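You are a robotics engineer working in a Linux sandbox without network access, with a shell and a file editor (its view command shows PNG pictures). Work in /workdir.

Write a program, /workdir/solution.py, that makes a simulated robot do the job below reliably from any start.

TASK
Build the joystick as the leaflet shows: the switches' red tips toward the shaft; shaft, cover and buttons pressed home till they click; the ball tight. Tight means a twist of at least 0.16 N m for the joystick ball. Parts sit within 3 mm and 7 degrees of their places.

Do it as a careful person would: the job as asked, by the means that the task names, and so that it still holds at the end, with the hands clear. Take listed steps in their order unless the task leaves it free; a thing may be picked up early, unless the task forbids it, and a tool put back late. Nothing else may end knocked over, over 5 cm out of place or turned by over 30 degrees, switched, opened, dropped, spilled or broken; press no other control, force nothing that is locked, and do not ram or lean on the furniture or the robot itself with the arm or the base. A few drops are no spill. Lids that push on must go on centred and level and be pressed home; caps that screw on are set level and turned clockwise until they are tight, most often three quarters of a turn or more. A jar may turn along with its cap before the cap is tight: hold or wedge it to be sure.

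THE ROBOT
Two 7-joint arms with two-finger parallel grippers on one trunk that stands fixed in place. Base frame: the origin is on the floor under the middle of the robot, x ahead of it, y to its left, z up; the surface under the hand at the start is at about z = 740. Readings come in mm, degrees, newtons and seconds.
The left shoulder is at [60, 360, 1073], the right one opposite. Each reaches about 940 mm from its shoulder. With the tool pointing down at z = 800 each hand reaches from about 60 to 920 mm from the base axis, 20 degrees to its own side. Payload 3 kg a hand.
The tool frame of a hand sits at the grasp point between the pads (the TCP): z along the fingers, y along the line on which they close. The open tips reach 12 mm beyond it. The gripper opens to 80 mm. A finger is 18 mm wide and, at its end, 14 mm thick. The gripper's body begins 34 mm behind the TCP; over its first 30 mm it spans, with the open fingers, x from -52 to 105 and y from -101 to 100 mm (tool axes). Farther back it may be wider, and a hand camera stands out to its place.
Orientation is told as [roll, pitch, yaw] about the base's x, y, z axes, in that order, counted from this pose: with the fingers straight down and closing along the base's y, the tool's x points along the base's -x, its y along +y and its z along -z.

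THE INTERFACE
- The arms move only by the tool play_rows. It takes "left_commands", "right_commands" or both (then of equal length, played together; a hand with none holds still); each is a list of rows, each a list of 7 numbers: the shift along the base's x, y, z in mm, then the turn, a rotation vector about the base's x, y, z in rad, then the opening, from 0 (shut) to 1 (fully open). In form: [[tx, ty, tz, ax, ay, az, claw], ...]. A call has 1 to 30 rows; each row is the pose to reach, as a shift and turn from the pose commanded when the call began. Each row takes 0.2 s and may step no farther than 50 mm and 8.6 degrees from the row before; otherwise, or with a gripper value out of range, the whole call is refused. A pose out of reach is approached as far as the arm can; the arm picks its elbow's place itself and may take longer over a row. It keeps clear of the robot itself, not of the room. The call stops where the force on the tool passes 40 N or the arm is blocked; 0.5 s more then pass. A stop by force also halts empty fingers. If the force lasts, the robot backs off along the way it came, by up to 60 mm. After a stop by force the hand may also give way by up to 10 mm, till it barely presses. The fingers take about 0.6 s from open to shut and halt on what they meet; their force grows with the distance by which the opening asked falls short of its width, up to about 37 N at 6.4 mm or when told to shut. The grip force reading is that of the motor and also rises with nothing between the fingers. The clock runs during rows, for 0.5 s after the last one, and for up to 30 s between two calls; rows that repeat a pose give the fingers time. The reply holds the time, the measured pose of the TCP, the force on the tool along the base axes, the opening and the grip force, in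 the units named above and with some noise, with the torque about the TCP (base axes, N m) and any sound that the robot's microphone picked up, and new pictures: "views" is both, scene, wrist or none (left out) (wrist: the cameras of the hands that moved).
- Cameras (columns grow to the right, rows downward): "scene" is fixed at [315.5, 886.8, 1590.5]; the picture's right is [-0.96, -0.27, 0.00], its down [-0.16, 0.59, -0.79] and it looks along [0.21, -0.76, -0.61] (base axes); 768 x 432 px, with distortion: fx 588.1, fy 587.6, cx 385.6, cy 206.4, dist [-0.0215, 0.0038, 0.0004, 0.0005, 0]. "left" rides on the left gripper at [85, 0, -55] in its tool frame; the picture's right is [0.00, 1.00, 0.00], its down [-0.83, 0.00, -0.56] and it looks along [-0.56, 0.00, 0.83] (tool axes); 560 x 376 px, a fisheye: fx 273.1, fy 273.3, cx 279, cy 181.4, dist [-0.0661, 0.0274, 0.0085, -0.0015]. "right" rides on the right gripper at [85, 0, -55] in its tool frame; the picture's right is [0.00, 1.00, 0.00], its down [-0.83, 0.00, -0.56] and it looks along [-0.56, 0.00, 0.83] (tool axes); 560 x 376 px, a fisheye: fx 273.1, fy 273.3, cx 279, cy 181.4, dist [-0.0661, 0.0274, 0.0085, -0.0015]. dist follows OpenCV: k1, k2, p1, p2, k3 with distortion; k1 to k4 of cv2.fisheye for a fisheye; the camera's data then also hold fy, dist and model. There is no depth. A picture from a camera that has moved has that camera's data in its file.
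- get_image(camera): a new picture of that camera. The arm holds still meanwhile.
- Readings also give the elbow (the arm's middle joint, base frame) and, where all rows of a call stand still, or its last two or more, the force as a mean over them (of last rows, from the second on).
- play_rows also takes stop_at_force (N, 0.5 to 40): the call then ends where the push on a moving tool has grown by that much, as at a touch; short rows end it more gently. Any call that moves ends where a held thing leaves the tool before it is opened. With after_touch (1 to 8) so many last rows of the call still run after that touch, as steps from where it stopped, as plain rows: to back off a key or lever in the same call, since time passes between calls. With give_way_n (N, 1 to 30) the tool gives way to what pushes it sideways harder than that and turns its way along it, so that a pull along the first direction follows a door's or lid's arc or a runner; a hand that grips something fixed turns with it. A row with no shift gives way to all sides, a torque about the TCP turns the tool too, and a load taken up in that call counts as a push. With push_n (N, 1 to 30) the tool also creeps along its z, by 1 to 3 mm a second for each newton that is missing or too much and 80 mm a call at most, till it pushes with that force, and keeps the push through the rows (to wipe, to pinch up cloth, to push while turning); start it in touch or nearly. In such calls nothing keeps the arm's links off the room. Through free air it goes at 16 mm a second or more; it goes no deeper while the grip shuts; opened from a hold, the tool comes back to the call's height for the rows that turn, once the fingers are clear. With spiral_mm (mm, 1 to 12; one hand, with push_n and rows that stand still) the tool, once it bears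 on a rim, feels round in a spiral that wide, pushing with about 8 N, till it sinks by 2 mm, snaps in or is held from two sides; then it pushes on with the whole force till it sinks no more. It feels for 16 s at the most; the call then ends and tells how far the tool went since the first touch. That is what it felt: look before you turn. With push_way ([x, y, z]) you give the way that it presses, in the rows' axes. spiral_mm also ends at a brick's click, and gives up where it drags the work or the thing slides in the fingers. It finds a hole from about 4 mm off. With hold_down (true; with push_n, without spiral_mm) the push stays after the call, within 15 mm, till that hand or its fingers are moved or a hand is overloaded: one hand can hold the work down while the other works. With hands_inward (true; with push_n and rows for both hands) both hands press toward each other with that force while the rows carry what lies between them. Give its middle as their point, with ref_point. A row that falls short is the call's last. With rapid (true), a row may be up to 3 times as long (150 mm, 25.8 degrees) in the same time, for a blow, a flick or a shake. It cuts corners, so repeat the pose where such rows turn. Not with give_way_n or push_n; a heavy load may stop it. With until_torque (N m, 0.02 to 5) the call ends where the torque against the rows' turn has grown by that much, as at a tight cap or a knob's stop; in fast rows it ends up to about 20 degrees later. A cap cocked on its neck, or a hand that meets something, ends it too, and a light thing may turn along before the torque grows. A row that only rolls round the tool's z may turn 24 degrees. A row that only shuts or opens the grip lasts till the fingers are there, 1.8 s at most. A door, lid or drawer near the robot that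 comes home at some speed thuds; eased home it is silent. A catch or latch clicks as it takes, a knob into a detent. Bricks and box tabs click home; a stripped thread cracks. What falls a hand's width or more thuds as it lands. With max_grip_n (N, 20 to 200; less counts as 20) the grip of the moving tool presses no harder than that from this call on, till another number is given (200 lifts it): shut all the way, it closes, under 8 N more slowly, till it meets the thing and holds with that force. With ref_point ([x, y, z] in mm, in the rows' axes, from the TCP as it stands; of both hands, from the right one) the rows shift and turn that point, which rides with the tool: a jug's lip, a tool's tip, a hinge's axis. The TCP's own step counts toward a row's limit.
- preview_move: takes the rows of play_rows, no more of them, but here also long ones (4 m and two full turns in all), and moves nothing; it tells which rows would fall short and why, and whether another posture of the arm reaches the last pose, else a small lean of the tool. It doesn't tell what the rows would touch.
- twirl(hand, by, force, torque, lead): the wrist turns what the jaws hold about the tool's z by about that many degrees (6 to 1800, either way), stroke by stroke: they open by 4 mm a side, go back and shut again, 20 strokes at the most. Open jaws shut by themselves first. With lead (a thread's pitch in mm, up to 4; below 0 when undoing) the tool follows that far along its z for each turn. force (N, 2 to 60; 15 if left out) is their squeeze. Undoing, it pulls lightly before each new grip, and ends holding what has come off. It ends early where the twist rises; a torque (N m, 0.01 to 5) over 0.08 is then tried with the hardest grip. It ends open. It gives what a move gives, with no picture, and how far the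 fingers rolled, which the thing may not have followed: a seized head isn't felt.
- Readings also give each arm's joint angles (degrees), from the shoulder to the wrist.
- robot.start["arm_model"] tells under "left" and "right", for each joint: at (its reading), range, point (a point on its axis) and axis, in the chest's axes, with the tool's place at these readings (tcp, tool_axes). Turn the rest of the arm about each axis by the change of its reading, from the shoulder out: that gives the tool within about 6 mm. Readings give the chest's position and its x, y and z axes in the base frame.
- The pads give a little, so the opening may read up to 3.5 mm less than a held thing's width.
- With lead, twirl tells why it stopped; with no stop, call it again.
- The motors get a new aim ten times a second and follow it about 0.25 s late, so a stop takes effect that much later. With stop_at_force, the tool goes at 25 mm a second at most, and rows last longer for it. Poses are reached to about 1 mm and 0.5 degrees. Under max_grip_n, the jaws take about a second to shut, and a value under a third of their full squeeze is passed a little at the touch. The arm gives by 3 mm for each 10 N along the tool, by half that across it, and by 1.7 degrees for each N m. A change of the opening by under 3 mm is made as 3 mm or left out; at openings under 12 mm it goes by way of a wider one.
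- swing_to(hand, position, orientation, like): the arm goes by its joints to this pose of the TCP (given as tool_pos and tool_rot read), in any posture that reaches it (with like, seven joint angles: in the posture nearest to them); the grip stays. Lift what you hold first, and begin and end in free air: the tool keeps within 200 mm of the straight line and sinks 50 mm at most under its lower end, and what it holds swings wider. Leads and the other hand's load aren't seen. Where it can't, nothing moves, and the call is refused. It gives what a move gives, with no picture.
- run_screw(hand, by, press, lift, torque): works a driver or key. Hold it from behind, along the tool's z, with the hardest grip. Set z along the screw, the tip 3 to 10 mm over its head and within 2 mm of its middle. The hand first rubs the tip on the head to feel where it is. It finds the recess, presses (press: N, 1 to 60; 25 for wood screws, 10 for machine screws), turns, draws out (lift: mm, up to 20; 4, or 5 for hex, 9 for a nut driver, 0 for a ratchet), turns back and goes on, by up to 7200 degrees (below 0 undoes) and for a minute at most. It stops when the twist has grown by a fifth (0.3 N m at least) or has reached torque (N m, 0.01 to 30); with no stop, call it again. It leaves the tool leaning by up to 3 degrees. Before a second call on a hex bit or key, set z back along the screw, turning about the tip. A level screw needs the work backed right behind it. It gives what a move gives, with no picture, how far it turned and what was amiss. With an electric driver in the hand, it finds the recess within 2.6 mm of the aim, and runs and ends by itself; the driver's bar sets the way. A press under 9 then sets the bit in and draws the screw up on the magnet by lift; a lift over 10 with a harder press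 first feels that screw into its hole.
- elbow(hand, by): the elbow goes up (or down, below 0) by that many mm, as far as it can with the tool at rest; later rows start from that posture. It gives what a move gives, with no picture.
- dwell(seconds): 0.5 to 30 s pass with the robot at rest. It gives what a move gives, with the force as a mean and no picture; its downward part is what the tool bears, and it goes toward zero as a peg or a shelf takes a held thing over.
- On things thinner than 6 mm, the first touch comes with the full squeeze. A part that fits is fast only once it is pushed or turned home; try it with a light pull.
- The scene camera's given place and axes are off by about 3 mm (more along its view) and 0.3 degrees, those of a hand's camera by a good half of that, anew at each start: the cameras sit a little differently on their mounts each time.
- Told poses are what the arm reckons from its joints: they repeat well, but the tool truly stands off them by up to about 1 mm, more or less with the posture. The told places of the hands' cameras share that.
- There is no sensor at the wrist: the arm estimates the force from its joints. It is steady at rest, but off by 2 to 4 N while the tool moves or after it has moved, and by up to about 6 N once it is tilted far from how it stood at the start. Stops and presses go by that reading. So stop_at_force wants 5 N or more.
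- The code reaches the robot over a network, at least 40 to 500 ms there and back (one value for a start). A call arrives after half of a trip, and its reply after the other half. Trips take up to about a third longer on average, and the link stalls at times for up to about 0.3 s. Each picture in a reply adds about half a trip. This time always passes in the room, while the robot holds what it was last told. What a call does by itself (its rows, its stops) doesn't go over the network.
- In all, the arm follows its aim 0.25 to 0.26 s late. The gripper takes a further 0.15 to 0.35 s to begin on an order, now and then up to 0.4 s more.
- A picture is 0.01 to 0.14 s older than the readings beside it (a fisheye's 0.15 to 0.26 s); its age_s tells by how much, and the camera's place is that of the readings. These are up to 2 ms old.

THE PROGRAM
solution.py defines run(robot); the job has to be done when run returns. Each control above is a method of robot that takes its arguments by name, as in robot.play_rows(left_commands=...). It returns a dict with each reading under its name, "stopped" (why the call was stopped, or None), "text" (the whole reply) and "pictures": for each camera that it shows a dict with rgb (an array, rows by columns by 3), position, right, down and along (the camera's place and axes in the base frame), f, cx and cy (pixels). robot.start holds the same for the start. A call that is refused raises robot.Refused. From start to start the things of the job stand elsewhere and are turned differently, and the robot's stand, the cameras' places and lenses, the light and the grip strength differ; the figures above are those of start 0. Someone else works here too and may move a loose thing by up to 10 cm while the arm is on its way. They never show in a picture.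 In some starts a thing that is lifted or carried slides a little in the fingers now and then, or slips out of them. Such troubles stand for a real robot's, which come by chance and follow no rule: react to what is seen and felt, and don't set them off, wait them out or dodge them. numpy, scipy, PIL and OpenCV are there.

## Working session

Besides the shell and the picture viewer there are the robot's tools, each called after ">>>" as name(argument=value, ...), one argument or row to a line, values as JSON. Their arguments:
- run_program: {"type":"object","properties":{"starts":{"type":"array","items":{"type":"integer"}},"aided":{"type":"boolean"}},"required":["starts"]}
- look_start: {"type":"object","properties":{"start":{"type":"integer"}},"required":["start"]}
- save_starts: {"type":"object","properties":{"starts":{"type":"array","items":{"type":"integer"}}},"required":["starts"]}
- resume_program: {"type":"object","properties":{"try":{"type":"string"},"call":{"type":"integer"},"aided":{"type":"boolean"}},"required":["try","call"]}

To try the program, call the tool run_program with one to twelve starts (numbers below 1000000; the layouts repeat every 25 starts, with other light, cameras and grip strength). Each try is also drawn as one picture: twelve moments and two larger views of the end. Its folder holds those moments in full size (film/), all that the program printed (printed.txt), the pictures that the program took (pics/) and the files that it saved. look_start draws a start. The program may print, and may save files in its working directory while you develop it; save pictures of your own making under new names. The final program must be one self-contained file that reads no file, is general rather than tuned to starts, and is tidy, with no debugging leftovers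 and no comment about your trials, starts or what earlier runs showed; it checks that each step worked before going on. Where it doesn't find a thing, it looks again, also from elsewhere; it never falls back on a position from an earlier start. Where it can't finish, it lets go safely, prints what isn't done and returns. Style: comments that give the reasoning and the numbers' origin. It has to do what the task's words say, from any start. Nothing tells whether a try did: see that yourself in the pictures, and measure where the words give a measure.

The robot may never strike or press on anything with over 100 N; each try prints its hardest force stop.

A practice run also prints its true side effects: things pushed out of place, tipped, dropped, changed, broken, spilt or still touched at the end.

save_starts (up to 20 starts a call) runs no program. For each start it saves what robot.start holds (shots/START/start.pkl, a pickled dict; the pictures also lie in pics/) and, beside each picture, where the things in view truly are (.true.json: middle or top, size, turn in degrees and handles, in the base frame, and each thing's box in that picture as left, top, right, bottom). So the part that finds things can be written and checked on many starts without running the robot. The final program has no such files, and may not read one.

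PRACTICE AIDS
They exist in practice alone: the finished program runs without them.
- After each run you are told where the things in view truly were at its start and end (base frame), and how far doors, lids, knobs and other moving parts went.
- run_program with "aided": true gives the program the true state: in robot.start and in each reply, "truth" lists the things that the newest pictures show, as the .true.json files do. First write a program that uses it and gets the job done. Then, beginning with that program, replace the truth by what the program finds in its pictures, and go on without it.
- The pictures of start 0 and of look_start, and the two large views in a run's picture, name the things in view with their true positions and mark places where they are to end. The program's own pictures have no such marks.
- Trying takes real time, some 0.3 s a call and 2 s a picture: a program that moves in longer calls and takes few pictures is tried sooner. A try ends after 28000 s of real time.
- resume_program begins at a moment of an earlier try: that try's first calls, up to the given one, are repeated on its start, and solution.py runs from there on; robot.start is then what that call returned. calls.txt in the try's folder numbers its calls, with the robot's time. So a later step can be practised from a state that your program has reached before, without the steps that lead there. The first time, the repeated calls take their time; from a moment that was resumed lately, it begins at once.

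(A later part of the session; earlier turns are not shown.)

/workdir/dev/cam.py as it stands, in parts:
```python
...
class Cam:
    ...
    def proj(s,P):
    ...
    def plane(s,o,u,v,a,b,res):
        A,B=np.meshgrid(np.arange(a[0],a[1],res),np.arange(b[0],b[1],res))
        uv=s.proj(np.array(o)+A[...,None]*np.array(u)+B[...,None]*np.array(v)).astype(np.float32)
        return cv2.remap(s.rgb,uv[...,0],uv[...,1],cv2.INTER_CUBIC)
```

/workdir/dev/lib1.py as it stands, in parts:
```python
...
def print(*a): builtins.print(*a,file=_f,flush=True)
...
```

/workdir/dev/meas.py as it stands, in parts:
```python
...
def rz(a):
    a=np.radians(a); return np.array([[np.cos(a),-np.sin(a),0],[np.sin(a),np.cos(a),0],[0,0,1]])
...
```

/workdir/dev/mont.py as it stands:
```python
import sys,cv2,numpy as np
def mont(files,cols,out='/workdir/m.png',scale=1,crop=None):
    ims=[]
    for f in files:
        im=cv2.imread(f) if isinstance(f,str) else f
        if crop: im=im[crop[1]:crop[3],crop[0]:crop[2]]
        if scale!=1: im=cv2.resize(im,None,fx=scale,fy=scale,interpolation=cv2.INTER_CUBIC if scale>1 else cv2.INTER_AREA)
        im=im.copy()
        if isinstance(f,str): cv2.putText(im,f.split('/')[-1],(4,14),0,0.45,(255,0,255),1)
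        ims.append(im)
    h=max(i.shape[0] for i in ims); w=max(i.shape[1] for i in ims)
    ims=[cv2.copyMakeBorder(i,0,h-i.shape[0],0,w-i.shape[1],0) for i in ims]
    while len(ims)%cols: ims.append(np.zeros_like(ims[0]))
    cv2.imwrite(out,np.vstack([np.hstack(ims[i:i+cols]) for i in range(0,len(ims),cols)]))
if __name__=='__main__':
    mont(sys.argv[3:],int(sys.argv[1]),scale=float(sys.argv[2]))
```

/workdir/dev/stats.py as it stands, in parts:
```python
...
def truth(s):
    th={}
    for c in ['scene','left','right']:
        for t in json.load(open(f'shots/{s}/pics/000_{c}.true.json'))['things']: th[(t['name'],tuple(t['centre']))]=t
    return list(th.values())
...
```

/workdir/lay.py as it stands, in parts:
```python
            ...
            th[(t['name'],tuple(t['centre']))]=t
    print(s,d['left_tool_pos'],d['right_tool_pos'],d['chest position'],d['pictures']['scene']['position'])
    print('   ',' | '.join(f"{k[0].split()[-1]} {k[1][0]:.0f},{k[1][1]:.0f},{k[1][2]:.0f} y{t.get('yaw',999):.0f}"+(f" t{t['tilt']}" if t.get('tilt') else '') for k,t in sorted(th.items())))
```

```bash
cd /workdir; grep -c reach runs/011_start2/log.txt; cat > dev/t2.py <<'E'
from meas import *
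log=pickle.load(open('runs/011_start2/log.pkl','rb'))
ims=[]
for n,p,r in log[:4]:
    c=Cam(p); o=np.array(r['right_tool_pos']); k=1/0.45 if n in('side','front') else 1/0.2; w=130 if n in('side','front') else 55
    im=c.plane(o,[1,0,0],[0,0,-1],(-w,w),(-w*1.6,w*0.3),1/k)[...,::-1].copy()
    st=20 if w>100 else 10
    for v in range(-200,200,st):
        cv2.line(im,(int((v+w)*k),im.shape[0]-12),(int((v+w)*k),im.shape[0]),(255,255,0)); cv2.putText(im,str(v),(int((v+w)*k)-8,im.shape[0]-14),0,0.3,(255,255,0))
        cv2.line(im,(0,int((w*1.6-v)*k)),(10,int((w*1.6-v)*k)),(255,255,0)); cv2.putText(im,str(v),(10,int((w*1.6-v)*k)+3),0,0.3,(255,255,0))
    ims.append(im)
mont(ims,4,out='m2.png')
mont([p['rgb'][...,::-1] for n,p,r in log[4:]],4,scale=1)
mont([cv2.imread('m2.png'),cv2.imread('m.png')],1,scale=0.85)
E
python3 dev/t2.py
```

```text
1Traceback (most recent call last):
  File "/workdir/dev/t2.py", line 5, in <module>
    c=Cam(p); o=np.array(r['right_tool_pos']); k=1/0.45 if n in('side','front') else 1/0.2; w=130 if n in('side','front') else 55
                         ~^^^^^^^^^^^^^^^^^^
KeyError: 'right_tool_pos'
```

View /workdir/m.png

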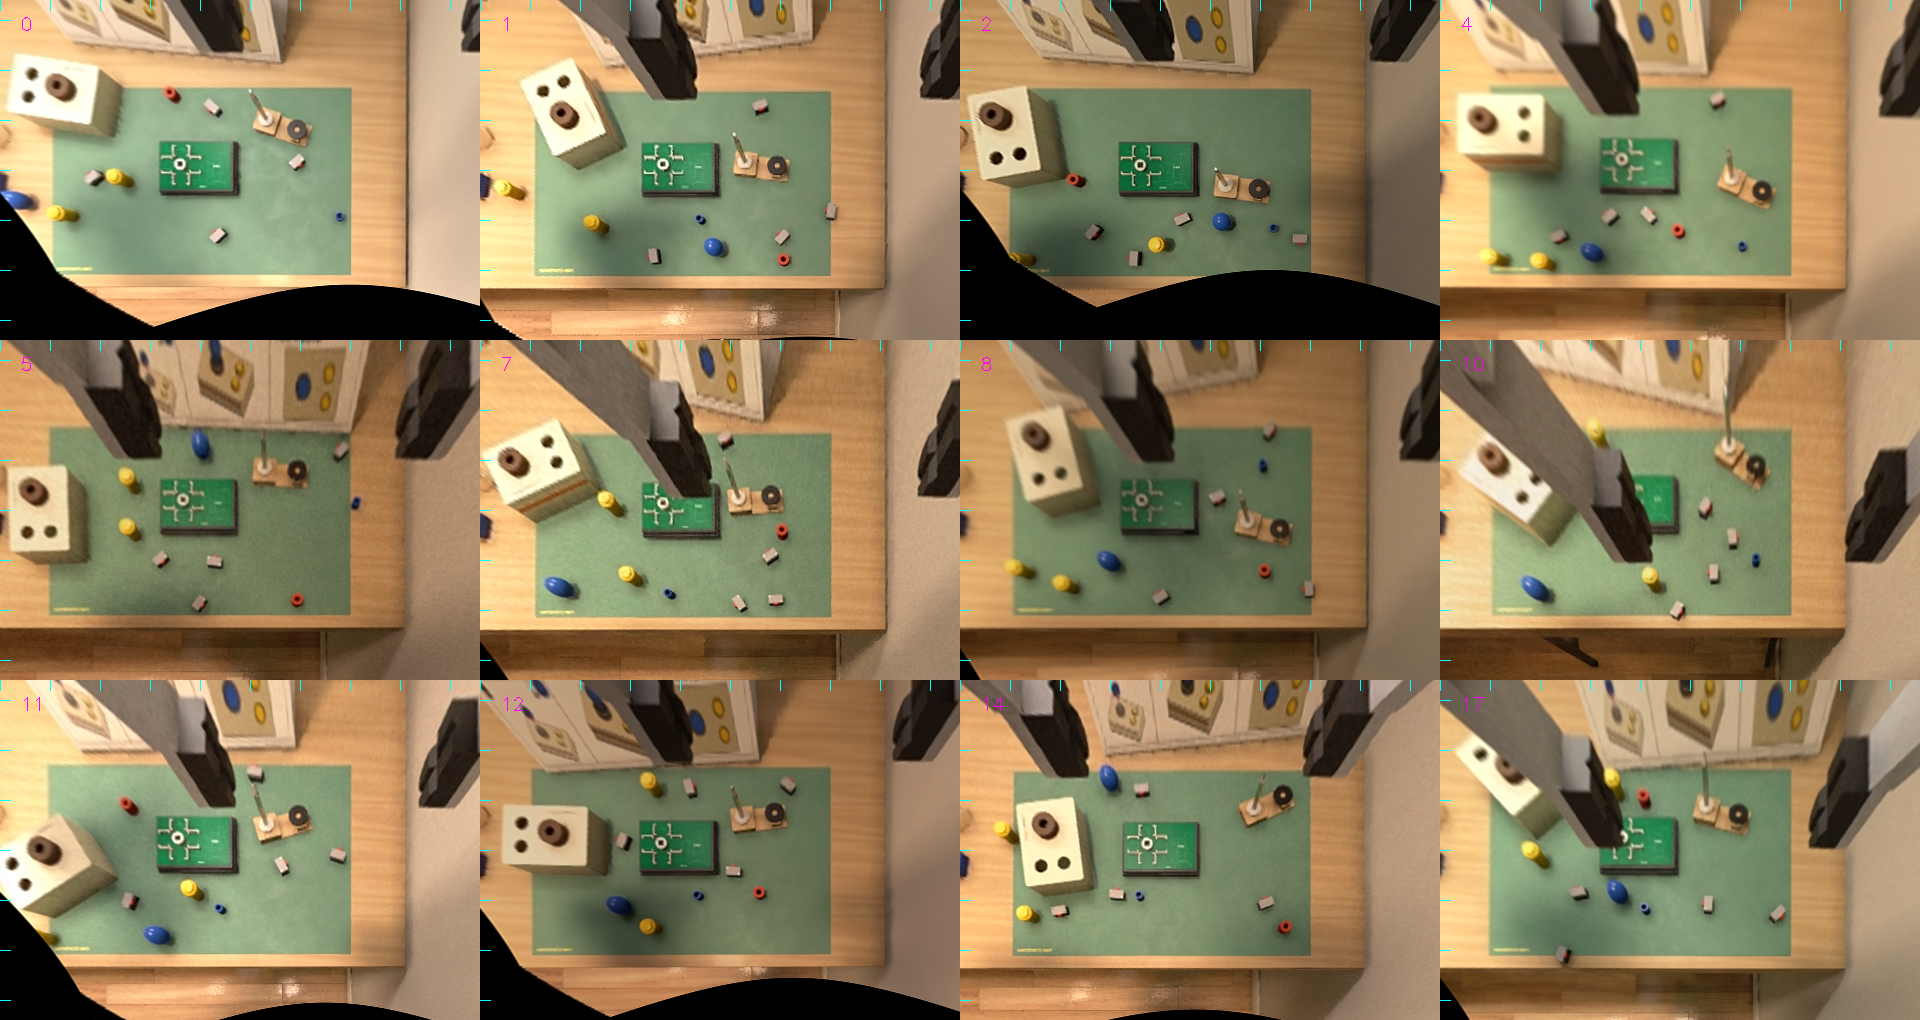

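```bash
cd /workdir; sed -i "s/o=np.array(r\['right_tool_pos'\])/o=np.array(dict(side=[520,-250,1000],front=[520,-250,1000],close=[520,-130,1030],close2=[520,-130,1060])[n])/" dev/t2.py; python3 dev/t2.py; python3 -c "
import pickle
log=pickle.load(open('runs/011_start2/log.pkl','rb')); print({k:str(v)[:100] for k,v in log[0][2].items()})"; grep reach runs/011_start2/log.txt
```

```text
{'stopped': 'None', 'text': 'taken', 'taken': '', 'truth': "[{'name': 'micro switch', 'centre': [583.0, -178.0, 745.0], 'size': [28.0, 19.0, 11.0], 'yaw': -65.0"}
r 29.0 [619.4, 125.5, 969.9] e [-1.7, -4.5, 0.7] [0.1, -0.1, -0.2] w 80.0 0.1 F [2.5, -0.3, 0.9] Mz 0.0  right hand out of reach, approached as far as the arm can: row 12 (row 12: the arm is stretched; short by 5.0 mm and 0.0 degrees)
```

View /workdir/m.png

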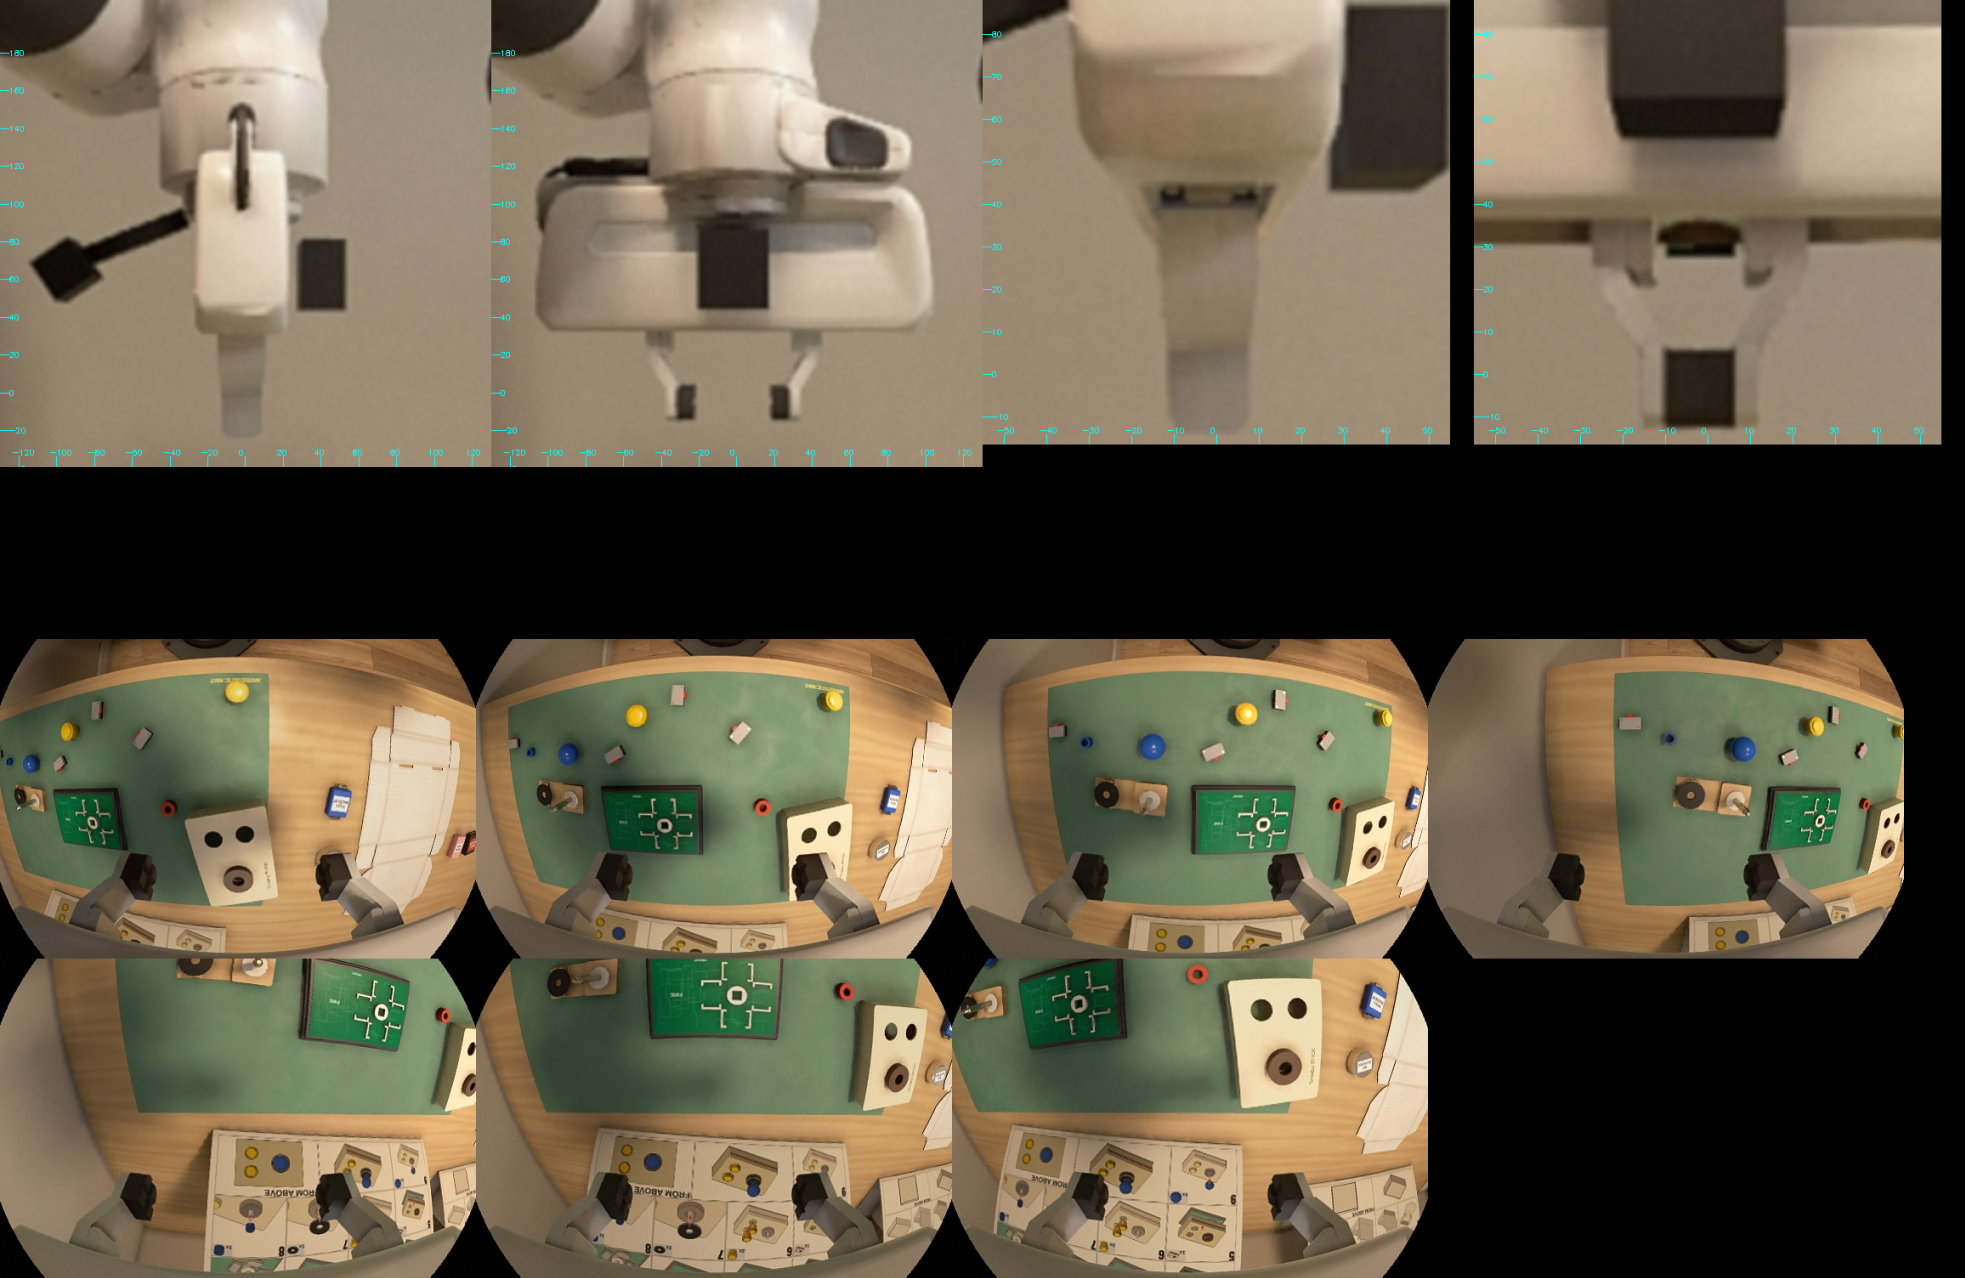

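```bash
cd /workdir; cat > dev/col.py <<'E'
from stats import *
import collections
D=collections.defaultdict(list); ims=[]
for s in range(25):
    d=pickle.load(open(f'shots/{s}/start.pkl','rb')); th=truth(s)
    ad=[t['centre'] for t in th if 'adapter' in t['name']]
    if not ad: continue
    b=np.array([ad[0][0]+30,ad[0][1]-405,740.])
    for cn in('left','right'):
        c=Cam(d['pictures'][cn]); im=cv2.GaussianBlur(c.rgb.astype(np.float32),(0,0),0.7)
        def get(P):
            uv=c.proj(np.array(P,float).reshape(-1,3)); ok=(uv[:,1]>3)&(uv[:,1]<245)&(np.abs(uv[:,0]-280)<200)
            uv=uv[ok].round().astype(int); return im[uv[:,1],uv[:,0]]
        g=np.array([[x,y,0] for x in range(-190,150,20) for y in range(-280,280,20)])
        m=get(b+g)
        if len(m)<60: continue
        L=lambda v: np.log((v[:,[0,2]]+8)/(v[:,[1]]+8))
        mat=np.median(L(m),0); gm=np.median(m[:,1]); D['matraw'].append([*mat,gm])
        def add(k,P):
            v=get(P)
            for a,bb in zip(L(v)-mat,v.max(1)/gm): D[k].append([*a,bb])
        add('mat',b+g[::7]); add('wood',b+[[x,-370,0] for x in range(-200,100,30)]); add('pcb',b+[[0,-50,15],[20,-40,15]]); add('rim',b+[[0,-74,10]]); add('boss',b+[8,24,21])
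        for t in th:
            n=t['name'].split()[-1]; p=np.array(t['centre'],float); R=rz(t.get('yaw',0)); top=t.get('foot_top_z',[0,0])[1]
            o={'switch':[0,-2,0],'bush':[8,0,0],'washer':[12,0,0],'sleeve':[6.3,0,0],'button':[0,0,0],'ball':[0,0,-10],'cover':[15,0,-10],'shaft':[9,0,-54]}.get(n)
            if o: add(n,np.r_[p[:2],top]+R@o)
            if n=='switch': add('tip',np.r_[p[:2],748]+R@[0,8,0])
            if n=='cover': add('collar',np.r_[p[:2],top]+R@[-24,14,0])
    if len(ims)<15:
        im=Cam(d['pictures']['left']).plane(b,[0,-1,0],[-1,0,0],(-650,250),(-400,100),2.4)[...,::-1].copy()
        for k in range(-600,250,100): cv2.line(im,(int((k+650)/2.4),0),(int((k+650)/2.4),10),(255,255,0))
        for k in range(-400,100,100): cv2.line(im,(0,int((k+400)/2.4)),(10,int((k+400)/2.4)),(255,255,0))
        ims.append(im)
for k,v in D.items():
    v=np.array(v); print(k,len(v),*[np.percentile(v[:,i],[3,15,50,85,97]).round(2).tolist() for i in range(3)])
mont(ims,5)
E
python3 dev/col.py
```

```text
matraw 46 [-0.19, -0.17, -0.14, -0.11, -0.09] [-0.31, -0.3, -0.28, -0.25, -0.22] [104.15, 112.24, 130.08, 150.75, 169.52]
mat 2024 [-0.48, -0.03, -0.0, 0.03, 0.29] [-0.2, -0.02, -0.0, 0.02, 0.07] [0.57, 0.83, 0.99, 1.14, 1.43]
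pcb 76 [-1.87, -1.71, -0.73, -0.46, -0.29] [-0.33, -0.3, -0.18, -0.12, -0.08] [0.77, 0.89, 0.96, 1.06, 1.14]
rim 40 [-0.95, -0.63, -0.07, 0.23, 0.26] [-0.25, -0.2, -0.02, 0.11, 0.13] [0.32, 0.39, 0.75, 0.87, 0.98]
boss 37 [-0.25, -0.05, 0.11, 0.18, 0.24] [-0.11, 0.01, 0.1, 0.14, 0.16] [0.87, 0.97, 1.4, 1.62, 1.74]
switch 123 [0.23, 0.25, 0.27, 0.28, 0.31] [0.13, 0.14, 0.15, 0.16, 0.18] [1.08, 1.2, 1.38, 1.53, 1.6]
tip 124 [0.28, 0.36, 0.54, 0.81, 1.19] [-0.12, -0.0, 0.06, 0.13, 0.15] [0.67, 0.91, 1.22, 1.44, 1.63]
bush 26 [0.56, 0.75, 0.95, 1.09, 1.2] [-0.28, -0.21, -0.1, -0.04, -0.01] [0.95, 1.14, 1.32, 1.52, 1.66]
shaft 26 [0.25, 0.28, 0.29, 0.34, 0.35] [-0.09, -0.03, 0.08, 0.1, 0.12] [1.01, 1.23, 1.41, 1.52, 1.62]
cover 23 [0.13, 0.14, 0.23, 0.27, 0.29] [0.01, 0.03, 0.06, 0.1, 0.14] [1.69, 1.8, 2.01, 2.17, 2.29]
collar 20 [0.28, 0.37, 0.4, 0.43, 0.45] [-0.07, -0.03, 0.04, 0.08, 0.1] [0.67, 1.0, 1.18, 1.22, 1.41]
button 52 [0.13, 0.18, 0.26, 0.4, 0.43] [-1.64, -1.43, -0.64, -0.34, -0.11] [1.44, 1.6, 1.83, 2.07, 2.24]
ball 30 [-0.2, -0.14, -0.01, 0.05, 0.07] [0.52, 0.55, 0.65, 0.74, 0.77] [0.81, 1.02, 1.32, 1.49, 1.6]
wood 204 [0.4, 0.42, 0.43, 0.43, 0.44] [-0.18, -0.16, -0.15, -0.14, -0.12] [1.0, 1.22, 1.38, 1.48, 1.55]
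washer 19 [0.15, 0.26, 0.32, 0.37, 0.4] [-0.09, -0.08, 0.07, 0.13, 0.14] [0.3, 0.34, 0.42, 0.47, 0.6]
sleeve 29 [-0.32, -0.21, -0.11, -0.01, 0.1] [0.19, 0.32, 0.49, 0.69, 0.8] [0.53, 0.73, 0.86, 0.95, 1.13]
```

View /workdir/m.png

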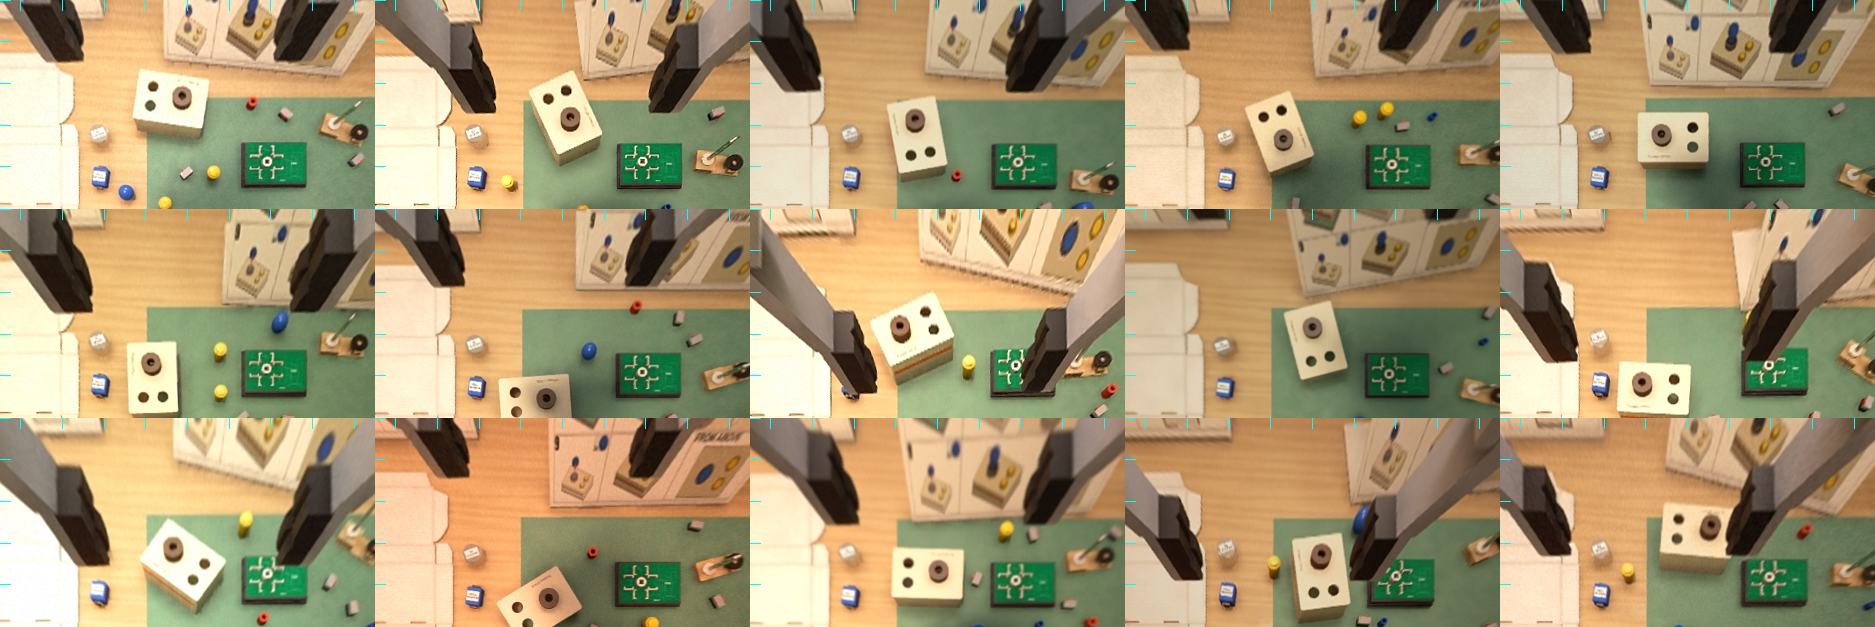

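```bash
cd /workdir; ls; ls dev runs; cat dev/cam.py; cat dev/meas.py; cat dev/lib1.py
```

```text
dev
lay.py
m.png
m2.png
pics
runs
shots
solution.py
start0
dev:
cal0.pkl
cam.py
col.py
lib0.py
lib1.py
meas.py
meas2.py
meas3.py
mont.py
show.py
stats.py
t1.py
t2.py

runs:
002_start1
004_start20
005_start0
006_start0
007_start0
008_start0
009_start0
010_start0
011_start2
import numpy as np,cv2
from scipy.spatial.transform import Rotation as Rot
class Cam:
    def __init__(s,p,corr=None):
        s.rgb=p['rgb']; s.pos=np.array(p['position'],float)
        M=np.array([p['right'],p['down'],p['along']],float).T
        u,_,vt=np.linalg.svd(M); s.R=u@vt
        if corr is not None:
            s.pos=s.pos+s.R@corr[:3]; s.R=s.R@Rot.from_rotvec(corr[3:6]).as_matrix()
        s.f=np.array([p['f'],p['fy']]); s.c=np.array([p['cx'],p['cy']]); s.k=np.array(p['dist'],float); s.fish=p['model']=='fisheye'
    def proj(s,P):
        q=(np.asarray(P,float)-s.pos)@s.R
        r=np.hypot(q[...,0],q[...,1])+1e-12
        if s.fish:
            t=np.arctan2(r,q[...,2]); t2=t*t
            d=t*(1+t2*(s.k[0]+t2*(s.k[1]+t2*(s.k[2]+t2*s.k[3]))))
            return q[...,:2]*(d/r)[...,None]*s.f+s.c
        x=q[...,0]/q[...,2]; y=q[...,1]/q[...,2]; r2=x*x+y*y; k=s.k
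        g=1+r2*(k[0]+r2*(k[1]+r2*k[4]))
        return np.stack([x*g+2*k[2]*x*y+k[3]*(r2+2*x*x),y*g+k[2]*(r2+2*y*y)+2*k[3]*x*y],-1)*s.f+s.c
    def ray(s,uv):
        m=(np.asarray(uv,float)-s.c)/s.f; d=np.linalg.norm(m,axis=-1)+1e-12; t=d.copy()
        for _ in range(12):
            t2=t*t; t=d/(1+t2*(s.k[0]+t2*(s.k[1]+t2*(s.k[2]+t2*s.k[3]))))
        q=np.concatenate([m*(np.sin(t)/d)[...,None],np.cos(t)[...,None]],-1)
        return q@s.R.T
    def on(s,uv,z):
        r=s.ray(uv); return s.pos+r*((z-s.pos[2])/r[...,2])[...,None]
    def plane(s,o,u,v,a,b,res):
        A,B=np.meshgrid(np.arange(a[0],a[1],res),np.arange(b[0],b[1],res))
        uv=s.proj(np.array(o)+A[...,None]*np.array(u)+B[...,None]*np.array(v)).astype(np.float32)
        return cv2.remap(s.rgb,uv[...,0],uv[...,1],cv2.INTER_CUBIC)
import sys; sys.path.insert(0,'/workdir/dev')
from cam import *
from mont import mont
import pickle
from scipy.optimize import least_squares
from scipy.ndimage import map_coordinates, gaussian_filter1d
def rz(a):
    a=np.radians(a); return np.array([[np.cos(a),-np.sin(a),0],[np.sin(a),np.cos(a),0],[0,0,1]])
def seg(a,b,n,k=None,trim=0.8):
    a=np.array(a,float);b=np.array(b,float); L=np.linalg.norm(b-a); k=k or 8
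    t=np.linspace(trim/L,1-trim/L,k)[:,None]
    return a+(b-a)*t, np.tile((b-a)/L,(k,1)), np.tile(np.array(n,float),(k,1))
def circ(c,r,k=48,sg=1):
    a=np.linspace(0,2*np.pi,k,endpoint=False); n=np.c_[np.cos(a),np.sin(a),0*a]
    return np.array(c)+r*n,np.c_[-np.sin(a),np.cos(a),0*a],n*sg
def cat(l): return [np.vstack(x) for x in zip(*l)]
def find(cam,P,T,N,w,chan=None):
    uv=cam.proj(P); t=cam.proj(P+0.1*T)-uv; t/=np.linalg.norm(t,axis=1)[:,None]; n=np.c_[t[:,1],-t[:,0]]
    n*=np.sign(np.sum(n*(cam.proj(P+0.1*N)-uv),1))[:,None]
    s=np.arange(-w-2,w+2.01,0.25); q=uv[:,None]+s[None,:,None]*n[:,None]
    im=cam.rgb.astype(np.float32)
    pr=sum(cv2.remap(im,(q+o*t[:,None])[...,0].astype(np.float32),(q+o*t[:,None])[...,1].astype(np.float32),cv2.INTER_CUBIC) for o in(-.7,0,.7))/3
    d=gaussian_filter1d(pr,2,axis=1,order=1)*4
    g=np.linalg.norm(d,axis=2) if chan is None else -(d@np.array(chan))
    i=np.argmax(g[:,8:-8],1)+8; k=np.arange(len(i)); a,b,c=g[k,i-1],g[k,i],g[k,i+1]
    ok=(b>=a)&(b>=c)&(b>4); off=s[i]+0.125*(a-c)/np.minimum(a-2*b+c,-1e-6)
    return uv+np.clip(off,-w,w)[:,None]*n,n,ok*np.minimum(b/15,1)
def solve(views,model,x0,free,ws=(4,3,2,1.5,1.5),corr=None,prior=None,chan=None,show=None,sc=4,crop=None):
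    x=dict(x0)
    def cam(p,x): return Cam(p,np.array([x.get('c%d'%i,0)*(1 if i<3 else np.pi/180) for i in range(6)]))
    for w in ws:
        obs=[]
        for p in views:
            c=cam(p,x); P,T,N,vis=model(x,c); q,n,wt=find(c,P,T,N,w,chan); obs.append((q,n,wt*vis))
        def res(v):
            y={**x,**dict(zip(free,v))}; r=[]
            for p,(q,n,wt) in zip(views,obs):
                c=cam(p,y); r.append((np.sum((c.proj(model(y,c)[0])-q)*n,1)+y.get('bias',0))*wt)
            r.append([(y[k]-x0[k])/s for k,s in (prior or {}).items()])
            return np.concatenate(r)
        o=least_squares(res,[x[k] for k in free],loss='soft_l1',f_scale=0.3,diff_step=None); x.update(zip(free,o.x))
    print(' '.join(f'{k}={x[k]:.2f}' for k in free),'medres %.2f'%np.median(np.abs(o.fun[o.fun!=0])))
    if show:
        ims=[]
        for p in views:
            c=cam(p,x); P,T,N,vis=model(x,c); uv=c.proj(P[vis>0]); lo=np.maximum(uv.min(0)-10,0).astype(int); hi=(uv.max(0)+10).astype(int)
            im=cv2.resize(p['rgb'][lo[1]:hi[1],lo[0]:hi[0],::-1],None,fx=sc,fy=sc,interpolation=cv2.INTER_CUBIC)
            for u in uv: cv2.circle(im,tuple(np.round((u-lo+0.5)*sc-0.5).astype(int).tolist()),1,(255,255,0),-1)
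            ims.append(im)
        show.extend(ims)
    return x
def basemodel(x,c):
    l=[]; zb=x['zb']; R=rz(x['yaw']); o=np.array([x['x'],x['y'],0])
    for k in range(4):
        for sg in(1,-1):
            Q=rz(90*k)@np.diag([1,sg,1]); r0,r1,h,t=x['r0'],x['r1'],x['h'],x['t']
            for P,T,N in [seg([r0,h,zb],[r1,h,zb],[0,-1,0]),seg([r0,h+t,zb],[r1+t,h+t,zb],[0,1,0]),seg([r1+t,x['e'],zb],[r1+t,h+t,zb],[1,0,0],3),seg([r1,x['e'],zb],[r1,h,zb],[-1,0,0],2,1.2),seg([r0,x['e'],zb],[r0,h,zb],[1,0,0],2,1.2),seg([r0-t,x['e'],zb],[r0-t,h,zb],[-1,0,0],2,1)]:
                l.append((P@Q.T,T@Q.T,N@Q.T))
        Q=rz(90*k); s=x['sq']; P,T,N=seg([s,-s,x['zt']],[s,s,x['zt']],[-1,0,0]); l.append((P@Q.T,T@Q.T,N@Q.T))
    l.append(circ([0,0,x['zt']],x['rb']))
    P,T,N=cat(l); P=P@R.T+o;T=T@R.T;N=N@R.T
    v=c.pos-P; v/=np.linalg.norm(v,axis=1)[:,None]
    return P,T,N,np.where(np.sum(v*N,1)<0.1,1,0.3)
if __name__=='__main__':
    log=pickle.load(open('runs/005_start0/log.pkl','rb')); V=[p for n,p,r in log if n.startswith('base')]
    x0=dict(x=630,y=-105,yaw=0,zb=757,zt=760,r0=19,r1=36,h=14.5,t=2.2,e=10.5,sq=5.3,rb=11,bias=0,**{'c%d'%i:0 for i in range(6)})
    sh=[np.zeros((2,2,3),np.uint8)]
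    x=solve(V,basemodel,x0,['x','y','yaw','zb','zt','c0','c1','c2'],ws=(6,5,4,3),chan=[1,0,0])
    x=solve(V,basemodel,x,[k for k in x0 if k!='bias'],ws=(3,2,2,1.5),chan=[1,0,0],show=sh,sc=2.5)
    for p in V: solve([p],basemodel,x,['x','y','yaw','zb','zt'],ws=(2,1.5),chan=[1,0,0])
    pickle.dump(x,open('dev/cal0.pkl','wb'))
    mont(sh[1:9],4)
import numpy as np, cv2, pickle, builtins
from scipy.spatial.transform import Rotation as Rot
_f=open('log.txt','w')
def print(*a): builtins.print(*a,file=_f,flush=True)
R0=np.diag([-1.,1.,-1.])
def rpy2R(r): return Rot.from_euler('xyz',r,degrees=True).as_matrix()@R0
def ori(yaw=0,pitch=0,roll=0): return rpy2R([roll,pitch,yaw])
CAM=np.array([85.,0,-55]); ALONG=np.array([-0.562,0,0.827])
class Arm:
    def __init__(s,robot,side,log):
        s.robot=robot; s.side=side; s.log=log; s.take(robot.start)
        s.claw=min(1,s.w/80); s.sync()
    def sync(s): s.c=s.p.copy(); s.C=s.R.copy()
    def take(s,r):
        s.r=r; s.p=np.array(r[s.side+'_tool_pos']); s.R=rpy2R(r[s.side+'_tool_rot']); s.w=r[s.side+'_width']; s.F=np.array(r[s.side+'_contact_force'])
        return r
    def say(s):
        r=s.r
        print(s.side[0],r['clock'],s.p.tolist(),'e',(s.p-s.c).round(1).tolist(),np.degrees(Rot.from_matrix(s.R@s.C.T).as_rotvec()).round(1).tolist(),'w',s.w,r[s.side+'_finger_force'],'F',s.F.tolist(),'Mz',r[s.side+'_moment'][2],r['stopped'] or '',*[l for l in r['text'].split('\n') if not l.startswith(('left_','right_','clock','chest','stopped')) and 'joints allow' not in l])
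    def play(s,rows,**k):
        k.setdefault('views','none')
        r=s.take(s.robot.play_rows(**{s.side+'_commands':[[float(v) for v in x] for x in rows]},**k))
        s.c=s.c+rows[-1][:3]; s.C=Rot.from_rotvec(rows[-1][3:6]).as_matrix()@s.C
        s.say()
        if r['stopped'] or 'push_n' in k or np.linalg.norm(s.p-s.c)>3: s.sync()
        return r
    def go(s,p=None,R=None,claw=None,step=40,**k):
        p=s.c if p is None else np.array(p,float); R=s.C if R is None else R
        if claw is not None: s.claw=claw
        while True:
            d=p-s.c; rv=Rot.from_matrix(R@s.C.T).as_rotvec()
            n=int(max(1,np.ceil(np.linalg.norm(d)/step),np.ceil(np.degrees(np.linalg.norm(rv))/8)))
            m=min(n,30)
            r=s.play([[*(d*i/n),*(rv*i/n),s.claw] for i in range(1,m+1)],**k)
            if m==n or r['stopped']: return r
    def shot(s,name):
        r=s.robot.get_image(camera=s.side); p=r['pictures'][s.side]
        s.log.append((name,p,{k:v for k,v in r.items() if k!='pictures'}))
        cv2.imwrite(f'x_{name}.png',p['rgb'][...,::-1])
        pickle.dump(s.log,open('log.pkl','wb'))
        return p
    def grip(s,claw,**k):
        s.claw=claw; return s.play([[0,0,0,0,0,0,claw]]*3,**k)
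    def up(s,z,**k): return s.go([s.c[0],s.c[1],z],**k)
    def push(s,f,n=10,**k): return s.play([[0,0,0,0,0,0,s.claw]]*n,push_n=f,**k)
```

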